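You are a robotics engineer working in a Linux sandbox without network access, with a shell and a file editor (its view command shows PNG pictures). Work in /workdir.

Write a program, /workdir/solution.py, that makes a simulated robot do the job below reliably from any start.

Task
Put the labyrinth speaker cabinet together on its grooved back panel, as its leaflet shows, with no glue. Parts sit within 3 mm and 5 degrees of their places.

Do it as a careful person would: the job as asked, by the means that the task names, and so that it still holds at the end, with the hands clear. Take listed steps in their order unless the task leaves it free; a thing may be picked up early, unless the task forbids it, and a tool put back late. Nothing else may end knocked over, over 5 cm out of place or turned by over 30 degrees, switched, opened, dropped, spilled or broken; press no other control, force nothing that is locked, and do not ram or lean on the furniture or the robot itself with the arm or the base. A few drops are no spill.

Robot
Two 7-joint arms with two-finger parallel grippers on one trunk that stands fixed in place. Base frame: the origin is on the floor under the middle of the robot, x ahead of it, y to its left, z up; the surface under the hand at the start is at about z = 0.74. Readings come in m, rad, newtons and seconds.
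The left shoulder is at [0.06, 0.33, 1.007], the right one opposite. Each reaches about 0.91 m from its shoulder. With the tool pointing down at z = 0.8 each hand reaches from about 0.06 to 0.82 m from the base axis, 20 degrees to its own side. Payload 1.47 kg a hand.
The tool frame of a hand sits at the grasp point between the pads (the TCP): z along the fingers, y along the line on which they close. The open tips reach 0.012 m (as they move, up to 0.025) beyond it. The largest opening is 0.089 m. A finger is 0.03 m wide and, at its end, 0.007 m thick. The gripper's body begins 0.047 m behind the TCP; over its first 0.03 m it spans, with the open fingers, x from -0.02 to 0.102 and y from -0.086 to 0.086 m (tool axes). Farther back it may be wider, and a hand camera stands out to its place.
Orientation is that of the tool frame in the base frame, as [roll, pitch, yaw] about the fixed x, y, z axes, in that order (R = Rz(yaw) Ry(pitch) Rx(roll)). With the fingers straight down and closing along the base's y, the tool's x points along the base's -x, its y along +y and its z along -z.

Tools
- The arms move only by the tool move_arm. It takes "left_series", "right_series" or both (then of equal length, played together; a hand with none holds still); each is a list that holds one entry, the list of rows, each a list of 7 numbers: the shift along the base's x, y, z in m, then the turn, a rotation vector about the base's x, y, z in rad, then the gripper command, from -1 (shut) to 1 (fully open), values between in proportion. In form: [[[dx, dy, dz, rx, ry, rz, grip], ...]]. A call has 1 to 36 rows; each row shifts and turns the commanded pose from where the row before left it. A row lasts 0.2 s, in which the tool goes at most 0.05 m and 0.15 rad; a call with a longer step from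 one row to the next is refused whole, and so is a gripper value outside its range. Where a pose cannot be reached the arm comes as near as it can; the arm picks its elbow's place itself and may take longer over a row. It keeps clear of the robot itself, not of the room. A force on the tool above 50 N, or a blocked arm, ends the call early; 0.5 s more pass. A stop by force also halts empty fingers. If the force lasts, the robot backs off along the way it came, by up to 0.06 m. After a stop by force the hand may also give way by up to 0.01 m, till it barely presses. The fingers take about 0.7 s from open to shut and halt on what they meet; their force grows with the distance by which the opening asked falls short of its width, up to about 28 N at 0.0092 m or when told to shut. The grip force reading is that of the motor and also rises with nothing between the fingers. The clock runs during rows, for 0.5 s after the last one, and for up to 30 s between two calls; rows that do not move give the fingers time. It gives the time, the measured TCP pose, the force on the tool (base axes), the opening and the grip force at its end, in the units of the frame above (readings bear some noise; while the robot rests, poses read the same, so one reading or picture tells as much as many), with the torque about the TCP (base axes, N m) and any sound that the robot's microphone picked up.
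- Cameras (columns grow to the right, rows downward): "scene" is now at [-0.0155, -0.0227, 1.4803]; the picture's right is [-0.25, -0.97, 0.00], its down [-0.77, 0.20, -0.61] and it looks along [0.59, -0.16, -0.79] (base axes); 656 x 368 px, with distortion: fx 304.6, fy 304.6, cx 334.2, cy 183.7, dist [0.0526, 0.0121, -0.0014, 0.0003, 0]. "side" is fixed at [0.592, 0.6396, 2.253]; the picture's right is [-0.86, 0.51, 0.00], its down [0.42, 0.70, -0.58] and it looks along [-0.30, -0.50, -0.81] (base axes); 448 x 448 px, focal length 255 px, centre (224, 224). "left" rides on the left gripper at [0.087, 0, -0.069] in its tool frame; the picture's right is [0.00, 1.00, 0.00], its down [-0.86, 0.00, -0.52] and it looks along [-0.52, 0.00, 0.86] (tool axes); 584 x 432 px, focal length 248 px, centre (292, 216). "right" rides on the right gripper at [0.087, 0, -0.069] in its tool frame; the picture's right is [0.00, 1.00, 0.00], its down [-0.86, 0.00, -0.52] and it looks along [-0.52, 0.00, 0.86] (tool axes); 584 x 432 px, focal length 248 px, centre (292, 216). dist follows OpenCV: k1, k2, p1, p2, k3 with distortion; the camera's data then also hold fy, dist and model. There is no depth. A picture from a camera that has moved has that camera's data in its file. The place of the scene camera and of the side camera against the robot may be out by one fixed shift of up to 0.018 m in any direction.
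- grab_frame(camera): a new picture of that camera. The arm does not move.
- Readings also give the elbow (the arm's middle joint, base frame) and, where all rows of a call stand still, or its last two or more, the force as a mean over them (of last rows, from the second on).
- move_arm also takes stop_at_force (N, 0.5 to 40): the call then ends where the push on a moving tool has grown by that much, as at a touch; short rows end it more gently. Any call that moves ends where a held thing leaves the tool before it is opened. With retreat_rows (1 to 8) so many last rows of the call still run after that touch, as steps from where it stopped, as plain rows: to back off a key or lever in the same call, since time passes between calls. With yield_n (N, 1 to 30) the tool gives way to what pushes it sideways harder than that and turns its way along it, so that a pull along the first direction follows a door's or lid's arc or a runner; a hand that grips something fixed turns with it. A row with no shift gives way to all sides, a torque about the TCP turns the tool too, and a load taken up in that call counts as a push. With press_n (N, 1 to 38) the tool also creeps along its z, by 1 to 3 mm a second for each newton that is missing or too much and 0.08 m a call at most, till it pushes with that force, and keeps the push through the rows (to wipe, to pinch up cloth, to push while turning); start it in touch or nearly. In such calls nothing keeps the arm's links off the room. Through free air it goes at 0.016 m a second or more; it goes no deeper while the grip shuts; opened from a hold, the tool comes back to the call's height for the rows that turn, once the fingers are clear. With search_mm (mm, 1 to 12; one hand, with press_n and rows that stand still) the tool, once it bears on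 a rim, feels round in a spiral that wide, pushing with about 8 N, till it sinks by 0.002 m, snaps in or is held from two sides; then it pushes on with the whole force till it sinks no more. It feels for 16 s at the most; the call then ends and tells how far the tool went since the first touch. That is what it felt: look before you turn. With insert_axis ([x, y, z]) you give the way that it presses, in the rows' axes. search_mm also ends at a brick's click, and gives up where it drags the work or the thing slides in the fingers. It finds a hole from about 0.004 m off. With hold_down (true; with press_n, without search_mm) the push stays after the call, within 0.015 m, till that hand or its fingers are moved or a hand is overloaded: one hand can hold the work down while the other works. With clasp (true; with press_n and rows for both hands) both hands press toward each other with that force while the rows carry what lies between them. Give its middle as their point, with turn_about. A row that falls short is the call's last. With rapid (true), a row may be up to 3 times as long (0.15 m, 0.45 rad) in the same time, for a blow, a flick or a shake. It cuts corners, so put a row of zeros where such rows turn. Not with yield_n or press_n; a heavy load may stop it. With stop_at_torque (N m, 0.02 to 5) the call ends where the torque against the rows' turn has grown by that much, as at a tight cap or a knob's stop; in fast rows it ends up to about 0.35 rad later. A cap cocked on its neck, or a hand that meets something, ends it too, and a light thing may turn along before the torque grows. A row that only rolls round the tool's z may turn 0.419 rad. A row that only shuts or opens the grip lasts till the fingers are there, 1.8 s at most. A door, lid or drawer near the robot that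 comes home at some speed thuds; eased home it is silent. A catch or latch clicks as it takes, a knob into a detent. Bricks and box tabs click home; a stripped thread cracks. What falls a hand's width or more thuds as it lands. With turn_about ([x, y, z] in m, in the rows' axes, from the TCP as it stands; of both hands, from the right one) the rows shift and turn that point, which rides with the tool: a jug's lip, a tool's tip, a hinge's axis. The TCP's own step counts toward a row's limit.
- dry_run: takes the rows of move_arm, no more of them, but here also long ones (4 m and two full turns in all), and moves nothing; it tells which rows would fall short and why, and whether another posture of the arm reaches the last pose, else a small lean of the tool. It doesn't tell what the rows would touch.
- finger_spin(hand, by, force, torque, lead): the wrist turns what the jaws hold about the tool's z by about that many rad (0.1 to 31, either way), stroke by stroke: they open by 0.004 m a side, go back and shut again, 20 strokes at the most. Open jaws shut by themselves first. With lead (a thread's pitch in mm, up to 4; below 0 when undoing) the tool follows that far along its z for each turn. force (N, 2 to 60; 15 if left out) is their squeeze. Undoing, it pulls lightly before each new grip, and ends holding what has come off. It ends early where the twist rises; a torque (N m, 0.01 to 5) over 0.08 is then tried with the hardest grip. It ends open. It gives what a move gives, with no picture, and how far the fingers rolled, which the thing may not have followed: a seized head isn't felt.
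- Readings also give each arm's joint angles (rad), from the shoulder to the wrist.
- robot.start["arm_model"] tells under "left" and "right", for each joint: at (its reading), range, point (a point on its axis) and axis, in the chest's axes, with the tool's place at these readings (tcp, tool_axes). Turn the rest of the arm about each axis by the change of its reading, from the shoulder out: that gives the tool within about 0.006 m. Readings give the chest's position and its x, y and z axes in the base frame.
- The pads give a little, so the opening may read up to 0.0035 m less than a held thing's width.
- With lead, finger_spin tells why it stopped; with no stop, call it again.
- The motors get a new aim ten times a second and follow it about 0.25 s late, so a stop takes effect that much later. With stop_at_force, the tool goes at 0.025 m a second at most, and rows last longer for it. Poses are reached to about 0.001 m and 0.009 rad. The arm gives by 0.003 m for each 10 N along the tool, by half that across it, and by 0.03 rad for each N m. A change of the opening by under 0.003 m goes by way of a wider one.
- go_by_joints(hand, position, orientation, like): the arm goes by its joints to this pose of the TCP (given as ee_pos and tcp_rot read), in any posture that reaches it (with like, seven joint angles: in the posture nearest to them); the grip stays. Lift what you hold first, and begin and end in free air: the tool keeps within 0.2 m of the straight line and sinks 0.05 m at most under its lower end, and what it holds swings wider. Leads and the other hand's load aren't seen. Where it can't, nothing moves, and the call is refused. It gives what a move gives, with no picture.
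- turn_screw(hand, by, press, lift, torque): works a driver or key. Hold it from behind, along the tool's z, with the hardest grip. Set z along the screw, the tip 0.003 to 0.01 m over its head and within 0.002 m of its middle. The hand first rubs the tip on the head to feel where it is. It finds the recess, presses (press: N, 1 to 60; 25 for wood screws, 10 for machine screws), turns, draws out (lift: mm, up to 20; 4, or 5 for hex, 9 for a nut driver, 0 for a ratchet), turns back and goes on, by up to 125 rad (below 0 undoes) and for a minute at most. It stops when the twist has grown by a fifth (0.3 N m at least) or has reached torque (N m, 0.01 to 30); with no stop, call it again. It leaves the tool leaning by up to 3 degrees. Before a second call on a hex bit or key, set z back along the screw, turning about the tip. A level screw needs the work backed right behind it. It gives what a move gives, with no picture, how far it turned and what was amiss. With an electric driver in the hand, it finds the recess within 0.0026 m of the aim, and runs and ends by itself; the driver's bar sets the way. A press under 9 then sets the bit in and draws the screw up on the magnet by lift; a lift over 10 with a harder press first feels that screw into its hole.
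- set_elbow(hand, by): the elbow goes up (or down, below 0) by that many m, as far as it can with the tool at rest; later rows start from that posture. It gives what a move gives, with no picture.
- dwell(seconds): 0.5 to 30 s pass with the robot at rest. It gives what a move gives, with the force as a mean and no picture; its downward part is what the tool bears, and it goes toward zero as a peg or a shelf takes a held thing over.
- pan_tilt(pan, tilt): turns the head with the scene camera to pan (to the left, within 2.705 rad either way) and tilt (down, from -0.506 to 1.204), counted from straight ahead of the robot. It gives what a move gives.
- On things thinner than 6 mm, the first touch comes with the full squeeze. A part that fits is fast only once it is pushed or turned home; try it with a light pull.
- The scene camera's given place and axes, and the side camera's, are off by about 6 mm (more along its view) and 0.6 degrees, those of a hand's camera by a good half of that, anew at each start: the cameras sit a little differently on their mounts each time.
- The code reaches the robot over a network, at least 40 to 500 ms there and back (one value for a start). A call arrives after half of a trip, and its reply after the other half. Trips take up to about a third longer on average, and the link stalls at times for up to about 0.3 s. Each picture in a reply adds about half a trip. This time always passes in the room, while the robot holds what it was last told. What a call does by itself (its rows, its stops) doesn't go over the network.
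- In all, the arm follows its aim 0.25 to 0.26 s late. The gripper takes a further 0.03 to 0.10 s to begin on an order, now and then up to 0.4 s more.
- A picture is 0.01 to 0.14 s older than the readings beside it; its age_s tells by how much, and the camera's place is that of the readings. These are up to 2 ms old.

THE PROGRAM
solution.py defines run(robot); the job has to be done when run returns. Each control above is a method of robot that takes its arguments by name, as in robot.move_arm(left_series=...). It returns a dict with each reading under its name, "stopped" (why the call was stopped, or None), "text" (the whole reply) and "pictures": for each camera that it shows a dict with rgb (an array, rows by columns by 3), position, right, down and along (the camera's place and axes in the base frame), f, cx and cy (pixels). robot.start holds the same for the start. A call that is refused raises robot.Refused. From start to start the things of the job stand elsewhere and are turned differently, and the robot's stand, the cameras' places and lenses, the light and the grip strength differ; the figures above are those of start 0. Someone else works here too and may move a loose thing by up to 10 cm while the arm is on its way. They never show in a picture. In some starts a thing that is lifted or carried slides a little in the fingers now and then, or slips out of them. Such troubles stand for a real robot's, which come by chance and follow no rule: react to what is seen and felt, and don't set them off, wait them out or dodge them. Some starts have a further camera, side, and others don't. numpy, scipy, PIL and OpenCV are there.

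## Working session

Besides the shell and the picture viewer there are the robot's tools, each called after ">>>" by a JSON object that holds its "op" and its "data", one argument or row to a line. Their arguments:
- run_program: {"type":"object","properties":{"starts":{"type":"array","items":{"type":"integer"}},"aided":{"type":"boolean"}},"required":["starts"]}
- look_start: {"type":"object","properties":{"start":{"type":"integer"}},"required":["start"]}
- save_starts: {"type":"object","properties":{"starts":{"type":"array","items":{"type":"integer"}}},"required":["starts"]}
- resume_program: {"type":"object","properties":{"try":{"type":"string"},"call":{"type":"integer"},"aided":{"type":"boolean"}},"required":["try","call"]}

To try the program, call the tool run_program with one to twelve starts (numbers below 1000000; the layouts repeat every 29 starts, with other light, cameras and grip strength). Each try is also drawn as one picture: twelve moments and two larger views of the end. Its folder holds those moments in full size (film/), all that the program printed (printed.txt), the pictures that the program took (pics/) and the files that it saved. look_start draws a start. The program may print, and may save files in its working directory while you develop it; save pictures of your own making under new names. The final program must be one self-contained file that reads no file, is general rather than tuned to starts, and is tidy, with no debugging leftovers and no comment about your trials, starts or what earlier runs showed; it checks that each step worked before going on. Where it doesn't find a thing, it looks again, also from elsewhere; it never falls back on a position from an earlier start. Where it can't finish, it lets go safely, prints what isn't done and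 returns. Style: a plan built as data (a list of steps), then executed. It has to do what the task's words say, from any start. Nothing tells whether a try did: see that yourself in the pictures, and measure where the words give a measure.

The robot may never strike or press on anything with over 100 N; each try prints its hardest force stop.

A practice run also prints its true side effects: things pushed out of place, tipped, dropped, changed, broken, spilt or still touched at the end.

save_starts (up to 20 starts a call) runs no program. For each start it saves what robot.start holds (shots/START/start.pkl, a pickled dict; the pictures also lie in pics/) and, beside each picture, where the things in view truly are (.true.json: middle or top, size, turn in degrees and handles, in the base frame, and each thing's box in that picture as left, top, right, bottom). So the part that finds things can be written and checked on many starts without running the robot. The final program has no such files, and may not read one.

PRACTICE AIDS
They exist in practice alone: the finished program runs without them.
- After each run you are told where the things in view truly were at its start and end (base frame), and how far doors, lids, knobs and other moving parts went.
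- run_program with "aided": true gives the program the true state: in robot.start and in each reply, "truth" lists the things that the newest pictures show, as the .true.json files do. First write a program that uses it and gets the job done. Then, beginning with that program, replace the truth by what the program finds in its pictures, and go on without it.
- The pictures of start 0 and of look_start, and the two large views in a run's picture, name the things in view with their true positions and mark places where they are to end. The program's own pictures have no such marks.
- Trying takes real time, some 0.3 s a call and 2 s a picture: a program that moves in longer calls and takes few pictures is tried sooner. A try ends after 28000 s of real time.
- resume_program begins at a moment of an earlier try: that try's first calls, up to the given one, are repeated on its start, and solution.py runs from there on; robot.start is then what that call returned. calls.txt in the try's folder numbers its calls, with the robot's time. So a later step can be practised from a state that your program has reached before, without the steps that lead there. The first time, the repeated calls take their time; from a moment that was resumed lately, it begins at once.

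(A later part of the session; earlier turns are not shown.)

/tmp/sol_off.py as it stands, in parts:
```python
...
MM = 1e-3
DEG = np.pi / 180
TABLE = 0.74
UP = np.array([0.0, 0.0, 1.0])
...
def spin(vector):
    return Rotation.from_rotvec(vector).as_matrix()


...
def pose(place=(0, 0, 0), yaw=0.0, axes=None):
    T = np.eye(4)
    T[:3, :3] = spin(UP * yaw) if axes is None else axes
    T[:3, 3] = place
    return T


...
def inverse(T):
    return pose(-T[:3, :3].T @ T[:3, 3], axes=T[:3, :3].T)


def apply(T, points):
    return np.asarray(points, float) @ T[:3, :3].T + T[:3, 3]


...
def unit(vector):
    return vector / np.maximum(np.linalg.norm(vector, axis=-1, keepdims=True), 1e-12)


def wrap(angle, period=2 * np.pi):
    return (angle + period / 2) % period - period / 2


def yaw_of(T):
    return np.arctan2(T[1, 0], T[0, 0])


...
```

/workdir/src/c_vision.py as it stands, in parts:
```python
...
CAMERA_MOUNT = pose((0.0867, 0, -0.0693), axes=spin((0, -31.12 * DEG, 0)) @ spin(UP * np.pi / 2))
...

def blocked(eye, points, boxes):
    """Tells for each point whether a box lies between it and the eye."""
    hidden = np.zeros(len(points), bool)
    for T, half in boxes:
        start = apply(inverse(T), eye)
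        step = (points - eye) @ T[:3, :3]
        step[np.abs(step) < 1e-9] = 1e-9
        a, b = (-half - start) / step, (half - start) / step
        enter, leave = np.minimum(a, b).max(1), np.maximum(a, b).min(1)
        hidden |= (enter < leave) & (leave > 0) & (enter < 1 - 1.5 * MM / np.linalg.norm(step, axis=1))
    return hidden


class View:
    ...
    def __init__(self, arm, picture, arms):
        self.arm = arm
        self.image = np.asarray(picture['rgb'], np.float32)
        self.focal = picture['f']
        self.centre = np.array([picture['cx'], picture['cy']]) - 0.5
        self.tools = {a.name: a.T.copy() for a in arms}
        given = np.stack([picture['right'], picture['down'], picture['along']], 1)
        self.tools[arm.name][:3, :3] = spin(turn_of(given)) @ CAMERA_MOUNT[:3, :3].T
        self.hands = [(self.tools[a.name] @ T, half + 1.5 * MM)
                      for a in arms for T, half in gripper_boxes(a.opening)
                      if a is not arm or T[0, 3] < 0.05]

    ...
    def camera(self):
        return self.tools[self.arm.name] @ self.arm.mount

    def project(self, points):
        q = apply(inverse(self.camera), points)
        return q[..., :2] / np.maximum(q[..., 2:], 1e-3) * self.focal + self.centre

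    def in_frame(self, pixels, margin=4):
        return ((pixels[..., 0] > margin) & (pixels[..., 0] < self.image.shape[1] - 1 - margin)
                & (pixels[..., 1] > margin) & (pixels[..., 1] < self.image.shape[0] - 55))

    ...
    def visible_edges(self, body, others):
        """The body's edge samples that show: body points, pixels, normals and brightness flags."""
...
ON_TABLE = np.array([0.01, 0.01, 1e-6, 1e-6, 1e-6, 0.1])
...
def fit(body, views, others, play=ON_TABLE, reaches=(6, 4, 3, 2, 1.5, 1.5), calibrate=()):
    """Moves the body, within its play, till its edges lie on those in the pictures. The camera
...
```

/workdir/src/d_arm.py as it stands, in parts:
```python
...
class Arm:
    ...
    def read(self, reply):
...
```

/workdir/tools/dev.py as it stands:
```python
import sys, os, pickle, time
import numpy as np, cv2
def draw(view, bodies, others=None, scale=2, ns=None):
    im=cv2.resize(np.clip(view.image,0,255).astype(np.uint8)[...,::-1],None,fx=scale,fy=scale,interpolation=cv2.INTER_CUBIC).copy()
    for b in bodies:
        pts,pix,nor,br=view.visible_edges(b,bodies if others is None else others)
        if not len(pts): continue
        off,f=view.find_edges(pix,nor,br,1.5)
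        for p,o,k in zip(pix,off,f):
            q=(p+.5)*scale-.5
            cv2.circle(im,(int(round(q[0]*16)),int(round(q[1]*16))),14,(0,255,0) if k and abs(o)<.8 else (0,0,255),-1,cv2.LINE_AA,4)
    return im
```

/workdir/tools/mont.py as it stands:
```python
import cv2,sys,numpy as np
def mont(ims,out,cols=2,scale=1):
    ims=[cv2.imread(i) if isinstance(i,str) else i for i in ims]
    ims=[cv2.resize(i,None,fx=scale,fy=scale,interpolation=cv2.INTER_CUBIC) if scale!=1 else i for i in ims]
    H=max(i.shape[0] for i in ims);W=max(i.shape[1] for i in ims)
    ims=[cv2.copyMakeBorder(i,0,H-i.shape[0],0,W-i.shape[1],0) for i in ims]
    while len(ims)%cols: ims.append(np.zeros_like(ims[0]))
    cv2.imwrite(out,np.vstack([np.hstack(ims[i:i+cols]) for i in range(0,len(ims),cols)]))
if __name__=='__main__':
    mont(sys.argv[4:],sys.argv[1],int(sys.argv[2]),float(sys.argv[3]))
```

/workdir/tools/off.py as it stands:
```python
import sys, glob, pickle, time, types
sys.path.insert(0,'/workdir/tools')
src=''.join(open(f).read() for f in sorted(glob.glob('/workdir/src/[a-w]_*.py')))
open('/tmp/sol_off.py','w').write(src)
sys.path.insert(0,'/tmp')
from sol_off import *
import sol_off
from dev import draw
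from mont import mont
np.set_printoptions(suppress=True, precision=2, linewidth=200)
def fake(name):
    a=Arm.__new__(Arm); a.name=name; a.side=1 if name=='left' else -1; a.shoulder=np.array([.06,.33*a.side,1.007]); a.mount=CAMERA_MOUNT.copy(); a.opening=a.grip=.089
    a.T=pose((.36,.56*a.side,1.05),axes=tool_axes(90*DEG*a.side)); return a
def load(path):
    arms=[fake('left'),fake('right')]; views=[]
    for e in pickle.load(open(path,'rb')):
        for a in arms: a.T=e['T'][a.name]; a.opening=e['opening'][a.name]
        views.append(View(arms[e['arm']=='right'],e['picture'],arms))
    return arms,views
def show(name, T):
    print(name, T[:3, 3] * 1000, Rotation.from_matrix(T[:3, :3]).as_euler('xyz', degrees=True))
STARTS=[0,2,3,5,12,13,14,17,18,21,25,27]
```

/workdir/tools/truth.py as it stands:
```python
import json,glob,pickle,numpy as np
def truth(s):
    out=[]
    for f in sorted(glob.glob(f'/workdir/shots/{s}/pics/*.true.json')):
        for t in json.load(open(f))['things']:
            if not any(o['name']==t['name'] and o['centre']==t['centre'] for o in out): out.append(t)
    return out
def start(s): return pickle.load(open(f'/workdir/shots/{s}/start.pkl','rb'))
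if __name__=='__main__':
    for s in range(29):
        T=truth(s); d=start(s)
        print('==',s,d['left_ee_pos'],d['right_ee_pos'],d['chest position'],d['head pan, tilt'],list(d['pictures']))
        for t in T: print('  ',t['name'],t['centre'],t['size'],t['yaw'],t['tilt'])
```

View /workdir/view/m0.png

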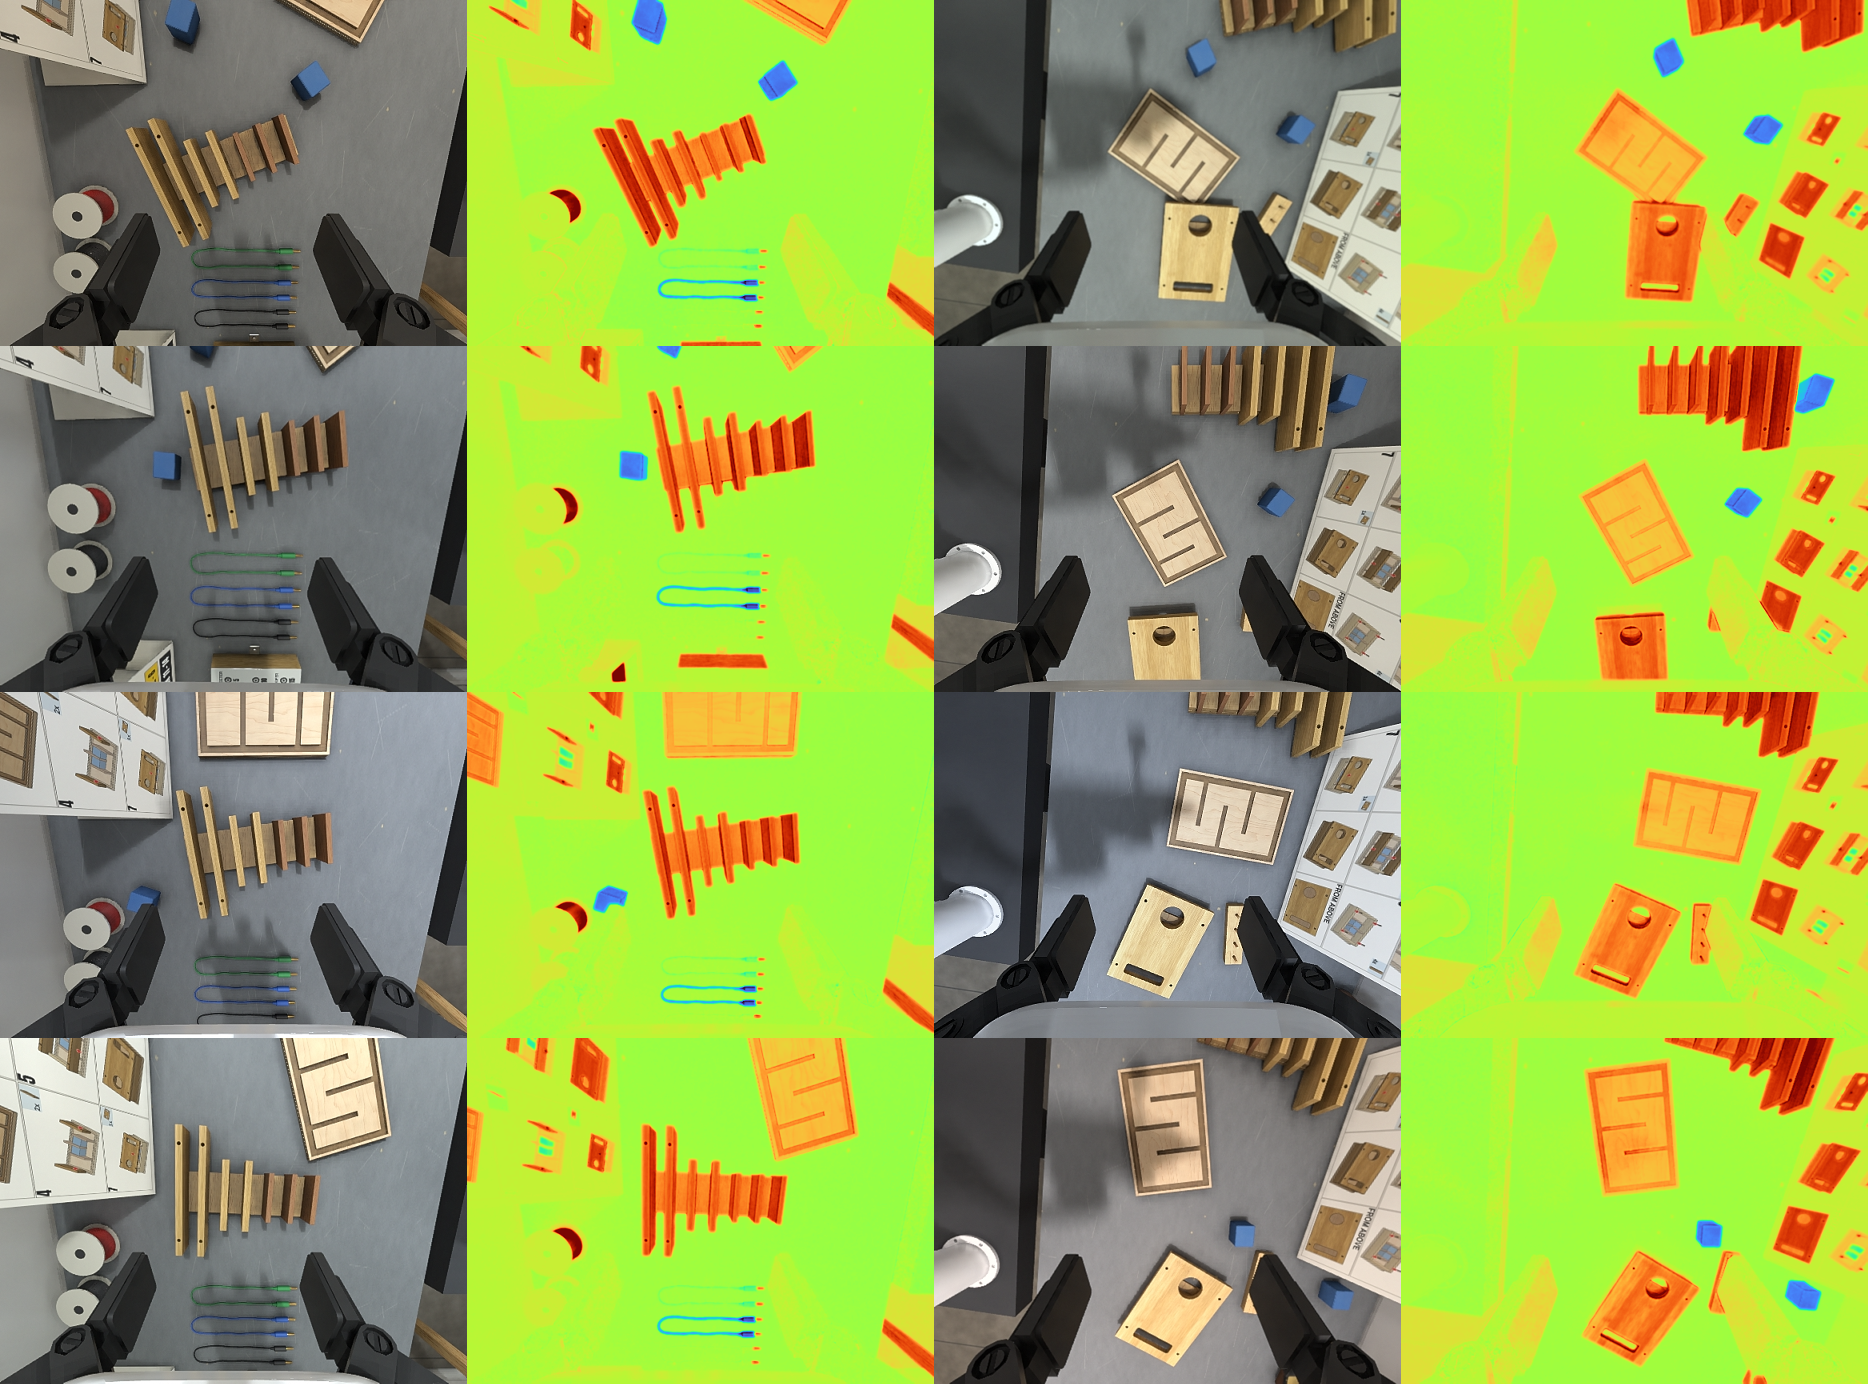

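```bash
cd /workdir && cat > src/b_shapes.py <<'EOF'


# ---------------------------------------------------------------- the kit's shapes

AXES = np.eye(3)
WOOD, BLUE = 1, -1


def grid(*ranges):
    return np.stack(np.meshgrid(*ranges, indexing='ij'), -1).reshape(-1, len(ranges))


def rectangle(x, y):
    return [(-x, -y), (x, -y), (x, y), (-x, y)]


def box_distance(points, T, half):
    """The distance of points from a box, below zero inside it."""
    beyond = np.abs(apply(inverse(T), points)) - half
    return np.linalg.norm(np.maximum(beyond, 0), axis=-1) + np.minimum(beyond.max(-1), 0)


class Shape:
    """A box with sampled edges. A sample holds a point, a tangent, the normals of the two faces
    that meet there, their widths, and a flag that says that the first face is the brighter one."""

    def __init__(self, name, size_mm, tint=WOOD):
        self.name, self.tint = name, tint
        self.half = np.array(size_mm) * MM / 2
        self.corners = grid(*[(-1, 1)] * 3) * self.half
        self.core = grid(*[np.linspace(2 * MM - h, h - 2 * MM, 1 + int(h > 8 * MM) + int(h / 0.02))
                           if h > 8 * MM else [0] for h in self.half])
        self.rows = np.zeros((0, 15))

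    def add(self, *row):
        self.rows = np.vstack([self.rows, np.hstack(row)])

    def edge(self, a, b, first, second, first_width, second_width, bright=False):
        length = np.linalg.norm(b - a)
        count = int(max(length / (3 * MM), min(length / (1.2 * MM), 7), 1))
        margin = min(1.5 * MM, length / 2)
        for along in np.linspace(margin, length - margin, count):
            self.add(a + unit(b - a) * along, np.cross(first, second), first, second,
                     first_width, second_width, bright)

    def rim(self, points_mm, depth=1.0, bright=False, closed=True):
        """Adds a line of edges of the top face, which lies to the left of it."""
        points = [np.array([x * MM, y * MM, self.half[2]]) for x, y in points_mm]
        for a, b in zip(points, points[1:] + points[:closed]):
            self.edge(a, b, UP, np.cross(unit(b - a), UP), 1.0, depth, bright)
        return self

    def hole(self, x, y, radius):
        for angle in np.linspace(0, 2 * np.pi, int(max(16, 2.5 * radius)), endpoint=False):
            out = spin(UP * angle)[:, 0]
            point = np.array([x * MM, y * MM, self.half[2]]) + out * radius * MM
            self.add(point, np.cross(out, UP), UP, -out, 1.0, 1.0, True)
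        return self

    def box_edges(self):
        for i, j, k in ((2, 0, 1), (2, 1, 0), (0, 1, 2)):
            for si, sj in grid((1, -1), (1, -1)):
                middle = AXES[i] * si * self.half[i] + AXES[j] * sj * self.half[j]
                reach = AXES[k] * self.half[k]
                self.edge(middle - reach, middle + reach, AXES[i] * si, AXES[j] * sj,
                          2 * self.half[j], 2 * self.half[i])
        return self

    def edges(self, eye):
        return self.rows

    def depth_below(self, T):
        """How far the shape reaches below its middle at this pose."""
        return np.abs(T[..., 2, :3]) @ self.half


class Rod(Shape):
    """A round rod along z, whose outline depends on where it is seen from."""

    def edges(self, eye):
        radius, end = self.half[0], self.half[2]
        facing = np.arctan2(eye[1], eye[0])
        aside = np.arccos(min(radius / np.hypot(eye[0], eye[1]), 1.0))
        rest = np.r_[unit(eye), unit(eye), 1.0, 1.0, 0]
        rows = []
        for side in (1, -1):
            out = spin(UP * (facing + side * aside))[:, 0]
            for z in np.linspace(2 * MM - end, end - 2 * MM, 20):
                rows.append(np.r_[out * radius + UP * z, UP, rest])
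            for angle in facing + np.pi * (side * eye[2] > end) + np.linspace(-0.9, 0.9, 9):
                out = spin(UP * angle)[:, 0]
                rows.append(np.r_[out * radius + UP * side * end, np.cross(UP, out), rest])
        return np.array(rows)

    def depth_below(self, T):
        upright = np.abs(T[..., 2, 2])
        return upright * self.half[2] + np.sqrt(np.maximum(1 - upright ** 2, 0)) * self.half[0]


class Cushion(Shape):
    """A box with rounded edges, of which only the outline is sharp."""
    rounding = 2.5 * MM

    def edges(self, eye):
        points, tangents, first, second = np.split(self.rows[:, :12], 4, axis=1)
        inner = points - (first + second) * self.rounding
        sight = unit(eye - inner)
        out = unit(np.cross(tangents, sight))
        out *= np.sign((out * (first + second)).sum(1, keepdims=True))
        keep = (first * sight).sum(1) * (second * sight).sum(1) < 0
        keep &= (np.abs(inner) <= self.half - self.rounding + 1e-6).all(1)
        rest = np.tile([1.0, 1.0, 0], (len(points), 1))
        return np.hstack([inner + out * self.rounding, tangents, sight, sight, rest])[keep]


def make_panel():
    x, y, w, e = 102.8, 62.8, 4.7, 25.4
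    land = [(-x, -y), (-38 - w, -y), (-38 - w, e), (-38 + w, e), (-38 + w, -y),
            (62 - w, -y), (62 - w, e), (62 + w, e), (62 + w, -y), (x, -y), (x, y),
            (12 + w, y), (12 + w, -e), (12 - w, -e), (12 - w, y), (-x, y)]
    shape = Shape('back panel', (240, 160, 15)).rim(rectangle(120, 80), 15 * MM, True)
    return shape.rim(rectangle(115.2, 75.2)[::-1], bright=True).rim(land, bright=True)


def make_baffle():
    shape = Shape('baffle', (240, 160, 12)).rim(rectangle(120, 80), 12 * MM).hole(-72.3, 0, 26.5)
    for ends in (((71.3, -42), (71.3, 42)), ((77, 47.3), (93, 47.3)),
                 ((98.7, 42), (98.7, -42)), ((93, -47.3), (77, -47.3))):
        shape.rim(ends, bright=True, closed=False)
    for x, y in rectangle(85, 69):
        shape.hole(x, y, 3.3)
    shape.core = shape.core[(np.abs(shape.core[:, 0]) < 0.04) | (np.abs(shape.core[:, 0]) > 0.105)
                            | (np.abs(shape.core[:, 1]) > 0.055)]
    return shape


def make_filled_rack():
    shape = Shape('rack with boards', (230, 280, 76))
    shape.rows = np.vstack([board.rows + np.r_[T[:3, 3], np.zeros(12)] for board, T in IN_RACK])
    shape.rows = shape.rows[shape.rows[:, 8] > 0]
    shape.core = np.vstack([apply(T, board.core[board.core[:, 2] > 0]) for board, T in IN_RACK])
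    return shape


PANEL = make_panel()
BAFFLE = make_baffle()
DIVIDER = Shape('divider', (88, 9, 60)).box_edges()
SHORT_WALL = Shape('short wall', (125, 12, 60)).box_edges()
LONG_WALL = Shape('long wall', (230, 12, 60)).box_edges().hole(-85, 0, 3.2).hole(85, 0, 3.2)
DAMPER = Cushion('damper', (39, 46, 46), BLUE).box_edges()
DOWEL = Rod('dowel', (6, 6, 30)).box_edges()
BLOCK = Shape('dowel block', (150, 40, 20)).box_edges()
RACK = Shape('rack', (80, 280, 20)).box_edges()
REST = Shape('baffle rest', (120, 100, 28)).box_edges()

IN_RACK = [(board, pose((0, 0.04 * (slot - 3), 0.028)))
           for slot, board in enumerate([DIVIDER] * 3 + [SHORT_WALL] * 2 + [LONG_WALL] * 2)]
IN_BLOCK = [(DOWEL, pose((0.036 * (hole - 1.5), 0, 0.014))) for hole in range(4)]
UNDER_BAFFLE = pose((-0.005, 0, -0.02))
FILLED_RACK = make_filled_rack()


@dataclass(eq=False)
class Body:
    shape: Shape
    T: np.ndarray
    holder: object = None

    def where(self, tools=None):
        """The pose in the base frame; T is relative to the tool while a hand holds the body."""
        if self.holder is None:
            return self.T
        return (self.holder.T if tools is None else tools[self.holder.name]) @ self.T
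EOF
python3 - <<'EOF'
s=open('/workdir/src/c_vision.py').read()
s=s.replace('''def blocked(eye, points, boxes):
    """Tells for each point whether a box lies between it and the eye."""
    hidden = np.zeros(len(points), bool)
    for T, half in boxes:
        start = apply(inverse(T), eye)
        step = (points - eye) @ T[:3, :3]
        step[np.abs(step) < 1e-9] = 1e-9
        a, b = (-half - start) / step, (half - start) / step
        enter, leave = np.minimum(a, b).max(1), np.maximum(a, b).min(1)
        hidden |= (enter < leave) & (leave > 0) & (enter < 1 - 1.5 * MM / np.linalg.norm(step, axis=1))
    return hidden
''','''def first_hit(eye, rays, T, half):
    """The multiple of each ray at which it enters a box, or infinity."""
    start = apply(inverse(T), eye)
    step = rays @ T[:3, :3]
    step[np.abs(step) < 1e-9] = 1e-9
    a, b = (-half - start) / step, (half - start) / step
    enter, leave = np.minimum(a, b).max(-1), np.maximum(a, b).min(-1)
    return np.where((enter < leave) & (leave > 0), enter, np.inf)


def blocked(eye, points, boxes):
    """Tells for each point whether a box lies between it and the eye."""
    nearest = np.min([first_hit(eye, points - eye, T, half) for T, half in boxes], axis=0)
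    return nearest < 1 - 1.5 * MM / np.linalg.norm(points - eye, axis=1)
''')
s=s.replace('''        self.focal = picture['f']''','''        self.shade = np.log(cv2.GaussianBlur(self.image, (0, 0), 0.7) + 6)
        self.warmth = self.shade[..., 0] - self.shade[..., 2]
        self.focal = picture['f']''')
open('/workdir/src/c_vision.py','w').write(s)
EOF
git -C /workdir status 2>/dev/null | head -2; mv src/d_arm.py src/e_arm.py; cat > src/d_search.py <<'EOF'


# ---------------------------------------------------------------- searching for things

DIRECTIONS = 12
BENCH = np.array([[0.24, -0.60], [0.96, 0.52]])


class Sight:
    """What a view shows that the known bodies do not account for."""

    def __init__(self, view, known):
        self.view, self.camera = view, view.camera
        height, width = view.warmth.shape
        pixels = grid(np.arange(height), np.arange(width))[:, ::-1].reshape(height, width, 2)
        self.rays = np.dstack([(pixels - view.centre) / view.focal, np.ones((height, width))]) @ self.camera[:3, :3].T
        self.hidden = ~view.in_frame(pixels) | np.isfinite(self.render(view.hands))
        self.depth = self.render([(b.where(view.tools), b.shape.half + 1.5 * MM) for b in known])
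        self.covered = np.isfinite(self.depth)
        self.depth[self.hidden] = 0
        warmth = view.warmth - view.arm.cast
        self.tint = WOOD * (warmth > 0.22) + BLUE * (warmth < -0.3)
        self.distance = self.edge_distances(known)

    def render(self, boxes):
        depth = np.full(self.rays.shape[:2], np.inf)
        for T, half in boxes:
            corners = self.view.project(apply(T, grid(*[(-1, 1)] * 3) * half))
            (x0, y0), (x1, y1) = np.clip([corners.min(0), corners.max(0) + 2], 0, depth.shape[::-1]).astype(int)
            window = np.s_[y0:y1, x0:x1]
            depth[window] = np.minimum(depth[window], first_hit(self.camera[:3, 3], self.rays[window], T, half))
        return depth

    def edge_distances(self, known):
        """For each direction, every pixel's distance to the nearest unexplained edge of that direction."""
        layers = np.dstack([self.view.shade.mean(2), 1.5 * self.view.warmth])
        slopes = [cv2.Sobel(layers, cv2.CV_32F, *order) * 500 for order in ((1, 0), (0, 1))]
        stronger = np.argmax(slopes[0] ** 2 + slopes[1] ** 2, axis=2)[..., None]
        dx, dy = [np.take_along_axis(s, stronger, 2)[..., 0] for s in slopes]
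        edges = cv2.Canny(dx.astype(np.int16), dy.astype(np.int16), 100, 200, L2gradient=True) > 0
        explained = np.zeros(edges.shape, np.uint8)
        for body in known:
            _, pixels, normals, _ = self.view.visible_edges(body, known)
            along = normals[:, ::-1] * (2.5, -2.5)
            cv2.polylines(explained, np.round(np.stack([pixels - along, pixels + along], 1)).astype(np.int32), False, 1, 3)
        edges &= (explained == 0) & ~self.hidden
        angle = np.arctan2(dx, -dy)
        off = [np.abs(wrap(angle - np.pi * k / DIRECTIONS, np.pi)) > 16 * DEG for k in range(DIRECTIONS)]
        return np.array([cv2.distanceTransform((o | ~edges).astype(np.uint8), cv2.DIST_L2, 3) for o in off])

    def locate(self, points):
        """Pixel indices of points in the camera's frame, and whether the points would show."""
        pixels = points[..., :2] / np.maximum(points[..., 2:], 1e-3) * self.view.focal + self.view.centre
        column, row = np.moveaxis(np.clip(pixels + 0.5, 0, np.array(self.depth.shape[::-1]) - 1).astype(int), -1, 0)
        return row, column, (points[..., 2] > 0.02) & (points[..., 2] < self.depth[row, column] + 4 * MM)

    def colour_votes(self, shape, poses):
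        """For each pose, the shares of the body that show its colour anew, its colour at all, and another one."""
        relative = inverse(self.camera) @ poses
        row, column, shows = self.locate(shape.core @ relative[:, :3, :3].swapaxes(1, 2) + relative[:, None, :3, 3])
        right = self.tint[row, column] == shape.tint
        return np.array([shows & right & ~self.covered[row, column], shows & right, shows & ~right]).mean(2)

    def edge_votes(self, shape, poses, blur):
        """For each pose, by how much the edges that are found outweigh those that are missing."""
        rows = shape.rows[np.linspace(0, len(shape.rows) - 1, 120).astype(int)]
        relative = inverse(self.camera) @ poses
        turn, shift = relative[:, :3, :3].swapaxes(1, 2), relative[:, None, :3, 3]
        points, tangents = rows[:, :3] @ turn + shift, rows[:, 3:6] @ turn
        facing = np.minimum(((rows[:, 6:9] @ turn) * points).sum(2), ((rows[:, 9:12] @ turn) * points).sum(2)) < 0
        row, column, shows = self.locate(points)
        heading = tangents[..., :2] * points[..., 2:] - points[..., :2] * tangents[..., 2:]
        direction = np.round(np.arctan2(heading[..., 1], heading[..., 0]) / np.pi * DIRECTIONS).astype(int)
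        miss = self.distance[direction % DIRECTIONS, row, column] / (0.7 + blur * self.view.focal / np.abs(points[..., 2]))
        return ((np.exp(-0.5 * miss ** 2) - 0.3) * (shows & facing)).mean(1)


def rate(shape, poses, sights, blur):
    total = np.zeros(len(poses))
    for sight in sights:
        new, _, wrong = sight.colour_votes(shape, poses)
        total += sight.edge_votes(shape, poses, blur) + 0.2 * new - 0.5 * wrong
    return total


def in_batches(function, poses):
    return np.concatenate([function(poses[i:i + 4000]) for i in range(0, len(poses), 4000)] or [[]])


def scatter(shape, axes, height, sights, step, area=BENCH):
    """The poses on a grid, turned every way about the vertical, at which the colours fit the shape."""
    places = grid(np.arange(*area[:, 0], step), np.arange(*area[:, 1], step), [height])
    radius = np.linalg.norm(shape.half[:2])
    seen, refuted = np.zeros((2, len(places)), bool)
    for sight in sights:
        row, column, shows = sight.locate(apply(inverse(sight.camera), places))
        right = cv2.dilate((sight.tint == shape.tint).astype(np.uint8), np.ones((9, 9)))[row, column] > 0
        seen |= shows & right
        refuted |= shows & ~right
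    places = places[seen & ~refuted]
    yaws = np.linspace(0, 2 * np.pi, 2 * int(np.pi * radius / step + 6), endpoint=False)
    poses = np.tile(np.eye(4), (len(places), len(yaws), 1, 1))
    poses[..., :3, :3] = spin(np.outer(yaws, UP)) @ axes
    poses[..., :3, 3] = places[:, None]
    poses = poses.reshape(-1, 4, 4)

    def coloured(batch):
        _, right, wrong = sum(sight.colour_votes(shape, batch) for sight in sights)
        return (right > 0.3) & (wrong < 0.3 * right)

    return poses[in_batches(coloured, poses) > 0]


def distinct(shape, poses, scores, count, apart):
    """The best poses that lie apart from each other."""
    order, chosen = np.argsort(-scores)[:5000], []
    corners = shape.corners @ poses[order, :3, :3].swapaxes(1, 2) + poses[order, None, :3, 3]
    while len(order) and len(chosen) < count:
        chosen.append(order[0])
        away = np.linalg.norm(corners - corners[0], axis=2).max(1) > apart
        order, corners = order[away], corners[away]
    return poses[chosen], scores[chosen]


def climb(shape, poses, sights, step, freedom=(1, 1, 0, 0, 0, 1), count=40):
    """Improves the best poses by ever smaller random changes, and returns them with their scores."""
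    random = np.random.default_rng(0)
    scores = in_batches(lambda batch: rate(shape, batch, sights, step * 0.7), poses)
    poses, scores = distinct(shape, poses, scores, count, 2 * step)
    for size in np.geomspace(step * 0.6, 0.7 * MM, 7) if len(poses) else ():
        change = random.normal(size=(len(poses), 30, 6)) * size * freedom
        change[:, 0] = 0
        trials = np.repeat(poses[:, None], 30, axis=1)
        trials[..., :3, :3] = spin(change[..., 3:].reshape(-1, 3) / shape.half.max()).reshape(-1, 30, 3, 3) @ trials[..., :3, :3]
        trials[..., :3, 3] += change[..., :3]
        rated = rate(shape, trials.reshape(-1, 4, 4), sights, max(size, MM)).reshape(-1, 30)
        poses, scores = trials[np.arange(len(poses)), rated.argmax(1)], rated.max(1)
    return distinct(shape, poses, scores, count, 4 * MM)
EOF
cat > /tmp/t2.py <<'EOF'
import sys; sys.path.insert(0,'/workdir/tools')
from off import *
import re
def tr(s):
    from truth import truth
    return truth(s)
ims=[]
for s in STARTS:
    arms,views=load(f'/workdir/runs/012_start{s}/views.pkl')
    for a in arms:
        w=np.concatenate([v.warmth[:245].ravel() for v in views if v.arm is a]); a.cast=np.median(w[np.abs(w)<.3])
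    known=[]; T=tr(s); out=f'{s:2d}'
    for shape,h,step,name in ((PANEL,.7475,.008,'grooved back panel'),(BAFFLE,.774,.008,'bamboo baffle'),(FILLED_RACK,.75,.008,'short wall'),(BLOCK,.75,.006,'short dowel'),(DAMPER,.763,.005,'foam damper'),(DAMPER,.763,.005,'foam damper')):
        t0=time.time()
        sights=[Sight(v,known) for v in views]; t1=time.time()
        P=scatter(shape,np.eye(3),h,sights,step); t2=time.time()
        Q,sc=climb(shape,P,sights,step); t3=time.time()
        if not len(Q): out+=' NONE'; continue
        b=Body(shape,Q[0].copy())
        if shape is PANEL:
            for a in arms: a.mount=CAMERA_MOUNT.copy()
            f=fit(b,views,[],ON_TABLE,(8,6,4,3,2,1.5),arms)
        if shape is FILLED_RACK: known+=[Body(RACK,b.T)]+[Body(x,b.T@t) for x,t in IN_RACK]
        else: known.append(b)
        c=[t for t in T if t['name']==name]; 
        if c:
            t=min(c,key=lambda t:np.linalg.norm(np.array(t['centre'])-b.T[:3,3]))
            e=f"{np.linalg.norm(np.array(t['centre'][:2])-b.T[:2,3])*1e3:.0f}mm {wrap(yaw_of(b.T)-t['yaw']*DEG,np.pi if shape in(BLOCK,DAMPER) else 2*np.pi)/DEG:.0f}d"
        else: e='?'
        out+=f' | {shape.name[:5]} {len(P)} {sc[0]:.2f}/{sc[1] if len(sc)>1 else 0:.2f} {e} t{t1-t0:.1f},{t2-t1:.1f},{t3-t2:.1f}'
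    print(out,flush=True)
    if s in (0,13,17,21): ims+=[draw(v,known,scale=1) for v in views]
mont(ims,'/workdir/view/m0.png',4,.8)
EOF
python3 /tmp/t2.py
```

```text
 0 | back  14366 2.01/1.46 2mm -0d t0.4,3.3,1.7 | baffl 3478 1.51/1.15 2mm -0d t0.4,2.4,0.8 | rack  1183 1.27/0.98 1mm -0d t0.4,1.9,0.6 | dowel 4986 1.34/1.33 18mm -0d t0.4,0.9,0.8 | dampe 106 1.52/1.48 1mm -0d t0.4,0.1,0.3 | dampe 28 1.48/1.42 1mm -1d t0.4,0.1,0.1
 2 | back  3952 1.55/1.52 5mm -0d t0.3,3.0,0.8 | baffl 720 1.03/0.87 4mm -0d t0.3,2.0,0.6 | rack  113 1.83/1.51 3mm -0d t0.4,1.6,0.4 | dowel 570 0.97/0.96 ? t0.4,0.9,0.5 | dampe 124 1.33/1.31 4mm 2d t0.4,0.1,0.5 | dampe 4 1.23/1.22 4mm -2d t0.4,0.1,0.0
 3 | back  1586 1.38/1.16 2mm -0d t0.3,2.9,0.7 | baffl 126 0.14/0.04 59mm 1d t0.4,2.1,0.5 | rack  88 1.87/1.60 2mm -1d t0.3,1.7,0.2 | dowel 2338 1.55/1.54 16mm -0d t0.4,1.1,0.7 | dampe 44 1.43/1.38 2mm -1d t0.4,0.1,0.2 | dampe 16 1.16/1.14 3mm -1d t0.4,0.1,0.1
 5 | back  2408 2.27/1.66 5mm -0d t0.3,3.2,0.7 | baffl 812 1.81/1.24 5mm -0d t0.4,2.1,0.6 | rack  87 1.24/0.89 5mm 0d t0.4,1.8,0.3 | dowel 680 1.21/1.20 16mm 0d t0.4,1.0,0.6 | dampe 108 1.54/1.47 5mm -1d t0.4,0.1,0.4 | dampe 32 1.45/1.44 4mm -0d t0.4,0.0,0.1
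12 | back  13750 1.94/1.70 2mm -1d t0.3,3.2,1.5 | baffl 3692 1.14/0.91 3mm -1d t0.4,2.2,0.8 | rack  1090 1.63/1.24 2mm 0d t0.4,1.9,0.6 | dowel 754 1.01/1.00 54mm 0d t0.4,1.0,0.6 | dampe 90 1.51/1.48 3mm -1d t0.5,0.2,0.4 | dampe 62 1.39/1.37 2mm 2d t0.5,0.1,0.3
13 | back  14482 2.18/1.89 0mm 0d t0.4,3.3,1.6 | baffl 8290 0.96/0.71 0mm -0d t0.4,2.3,1.2 | rack  75 1.94/1.44 1mm 0d t0.4,1.8,0.2 | dowel 120 0.95/0.94 18mm -0d t0.5,1.0,0.5 | dampe 190 1.69/1.63 1mm -0d t0.5,0.1,0.5 | dampe 148 1.07/1.05 1mm -1d t0.5,0.1,0.5
14 | back  3678 2.07/1.63 6mm 0d t0.4,3.4,0.8 | baffl 954 1.12/0.85 5mm -0d t0.4,2.1,0.6 | rack  106 1.32/0.76 6mm -0d t0.4,1.7,0.3 | dowel 580 1.31/1.30 24mm -1d t0.4,1.0,0.6 | dampe 34 1.50/1.48 5mm -1d t0.4,0.1,0.2 | dampe 24 1.48/1.47 5mm -2d t0.4,0.1,0.1
17 | back  2164 2.30/2.02 3mm 0d t0.4,3.4,0.7 | baffl 1008 1.62/1.19 2mm 0d t0.4,2.2,0.6 | rack  1140 1.42/0.92 3mm 0d t0.4,1.8,0.6 | dowel 4170 1.27/1.25 15mm -1d t0.4,1.0,0.8 | dampe 16 0.58/0.58 2mm 1d t0.4,0.0,0.1 NONE
18 | back  17652 1.80/1.26 2mm -0d t0.3,3.1,1.8 | baffl 4448 1.02/0.72 2mm 1d t0.4,2.1,0.9 | rack  143 1.72/0.90 2mm -0d t0.4,1.8,0.6 | dowel 1046 1.36/1.35 ? t0.4,1.0,0.6 | dampe 202 1.74/1.73 2mm 1d t0.5,0.1,0.5 | dampe 146 0.57/0.57 3mm 1d t0.5,0.1,0.5
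21 | back  4510 1.98/1.78 1mm -0d t0.3,3.2,0.9 | baffl 594 1.31/0.98 2mm -0d t0.3,2.1,0.6 | rack  76 1.33/1.16 2mm 0d t0.4,1.8,0.3 | dowel 764 1.05/1.04 18mm -0d t0.4,1.1,0.6 | dampe 244 1.39/1.39 2mm 1d t0.4,0.1,0.5 | dampe 226 1.03/1.00 3mm -2d t0.4,0.1,0.5
25 | back  2996 1.91/1.43 1mm -0d t0.3,3.6,0.8 | baffl 968 1.61/1.20 2mm 0d t0.3,2.0,0.6 | rack  1231 1.13/0.94 1mm -0d t0.4,2.0,0.6 | dowel 4792 1.61/1.60 17mm 0d t0.4,1.1,0.9 | dampe 344 1.16/1.14 2mm -1d t0.4,0.1,0.5 | dampe 58 0.52/0.50 2mm -3d t0.4,0.1,0.2
27 | back  23192 1.68/1.62 3mm 0d t0.3,3.2,2.1 | baffl 9940 1.22/0.94 1mm 1d t0.4,2.1,1.2 | rack  243 1.43/1.11 1mm 0d t0.4,1.7,0.5 | dowel 1652 1.51/1.50 53mm 0d t0.4,0.9,0.6 | dampe 310 1.42/1.39 2mm 2d t0.4,0.1,0.5 | dampe 284 1.24/1.21 1mm -2d t0.4,0.1,0.5
```

```bash
cd /workdir && cat > /tmp/t3.py <<'EOF'
import sys; sys.path.insert(0,'/workdir/tools')
from off import *
from truth import start
d=start(0)
for k in ('left','right'):
    m=d['arm_model'][k]
    for kk,v in m.items():
        if isinstance(v,list) and isinstance(v[0],dict):
            for j in v: print(j)
        else: print(kk,v)
ims=[]
for s in [3,17,18,21,25,27]:
    arms,views=load(f'/workdir/runs/012_start{s}/views.pkl')
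    for a in arms:
        w=np.concatenate([v.warmth[:245].ravel() for v in views if v.arm is a]); a.cast=np.median(w[np.abs(w)<.3])
    xs=np.arange(1.05,.15,-.0025); ys=np.arange(.6,-.65,-.0025)
    P=grid(xs,ys,[TABLE]); best=np.full(len(P),9.); col=np.zeros((len(P),3))
    for v in views:
        S=Sight(v,[]); r,c,sh=S.locate(apply(inverse(S.camera),P))
        e=np.abs(cv2.GaussianBlur(v.warmth,(0,0),1)[r,c]-v.arm.cast); k=sh&(e<best); best[k]=e[k]; col[k]=v.image[r,c][k]
    im=col.reshape(len(xs),len(ys),3)[...,::-1].clip(0,255).astype(np.uint8).copy()
    im[(best>.06).reshape(len(xs),len(ys))]//=2
    im[(best>.06).reshape(len(xs),len(ys)),2]+=100
    for x in (.3,.5,.7,.9): im[int((1.05-x)/.0025)]=(0,255,0)
    ims.append(im)
mont(ims,'/workdir/view/m0.png',3,1.25)
EOF
python3 /tmp/t3.py
```

```text
at [0.68836, -0.27, -0.24609, 2.04169, -0.0665, 1.36275, -2.67664]
range [[-3.05433, 3.05433], [-2.02458, 2.05949], [-3.05433, 3.05433], [-0.05236, 3.15905], [-3.05433, 3.05433], [-1.65806, 3.10669], [-3.05433, 3.05433]]
point [[0.06, 0.33, 0.0], [0.06, 0.33, 0.0], [-0.0004, 0.3797, 0.2824], [0.0457, 0.3584, 0.296], [0.3618, 0.2057, 0.3009], [0.3618, 0.2057, 0.3009], [0.4298, 0.1716, 0.2039]]
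axis [[0.0, 0.0, -1.0], [0.6352, 0.7723, 0.0], [0.2061, -0.1695, -0.9638], [0.4347, 0.8982, -0.065], [-0.8748, 0.4383, 0.2066], [0.448, 0.894, 0.0], [0.0, 0.0, 1.0]]
slides [False, False, False, False, False, False, False]
tcp [0.4298, 0.1716, 0.0541]
tool_axes [[-1.0, -0.0004, 0.0], [-0.0004, 1.0, 0.0], [0.0, 0.0, -1.0]]
at [-0.90722, 0.74002, 1.43885, 1.61146, -0.73862, 1.45142, -2.54905]
range [[-3.05433, 3.05433], [-2.02458, 2.05949], [-3.05433, 3.05433], [-0.05236, 3.15905], [-3.05433, 3.05433], [-1.65806, 3.10669], [-3.05433, 3.05433]]
point [[0.06, -0.33, 0.0], [0.06, -0.33, 0.0], [0.1817, -0.4857, 0.2164], [0.2258, -0.4576, 0.2117], [0.5426, -0.3069, 0.228], [0.5426, -0.3069, 0.228], [0.6057, -0.2644, 0.131]]
axis [[0.0, 0.0, 1.0], [0.7878, 0.6159, 0.0], [0.4153, -0.5313, 0.7384], [-0.3473, 0.6577, 0.6685], [0.8232, 0.5552, -0.1186], [-0.5591, 0.8291, -0.0001], [0.0006, 0.0002, -1.0]]
slides [False, False, False, False, False, False, False]
tcp [0.6058, -0.2644, -0.0187]
tool_axes [[-1.0, -0.0009, -0.0006], [-0.0009, 1.0, 0.0002], [0.0006, 0.0002, -1.0]]
```

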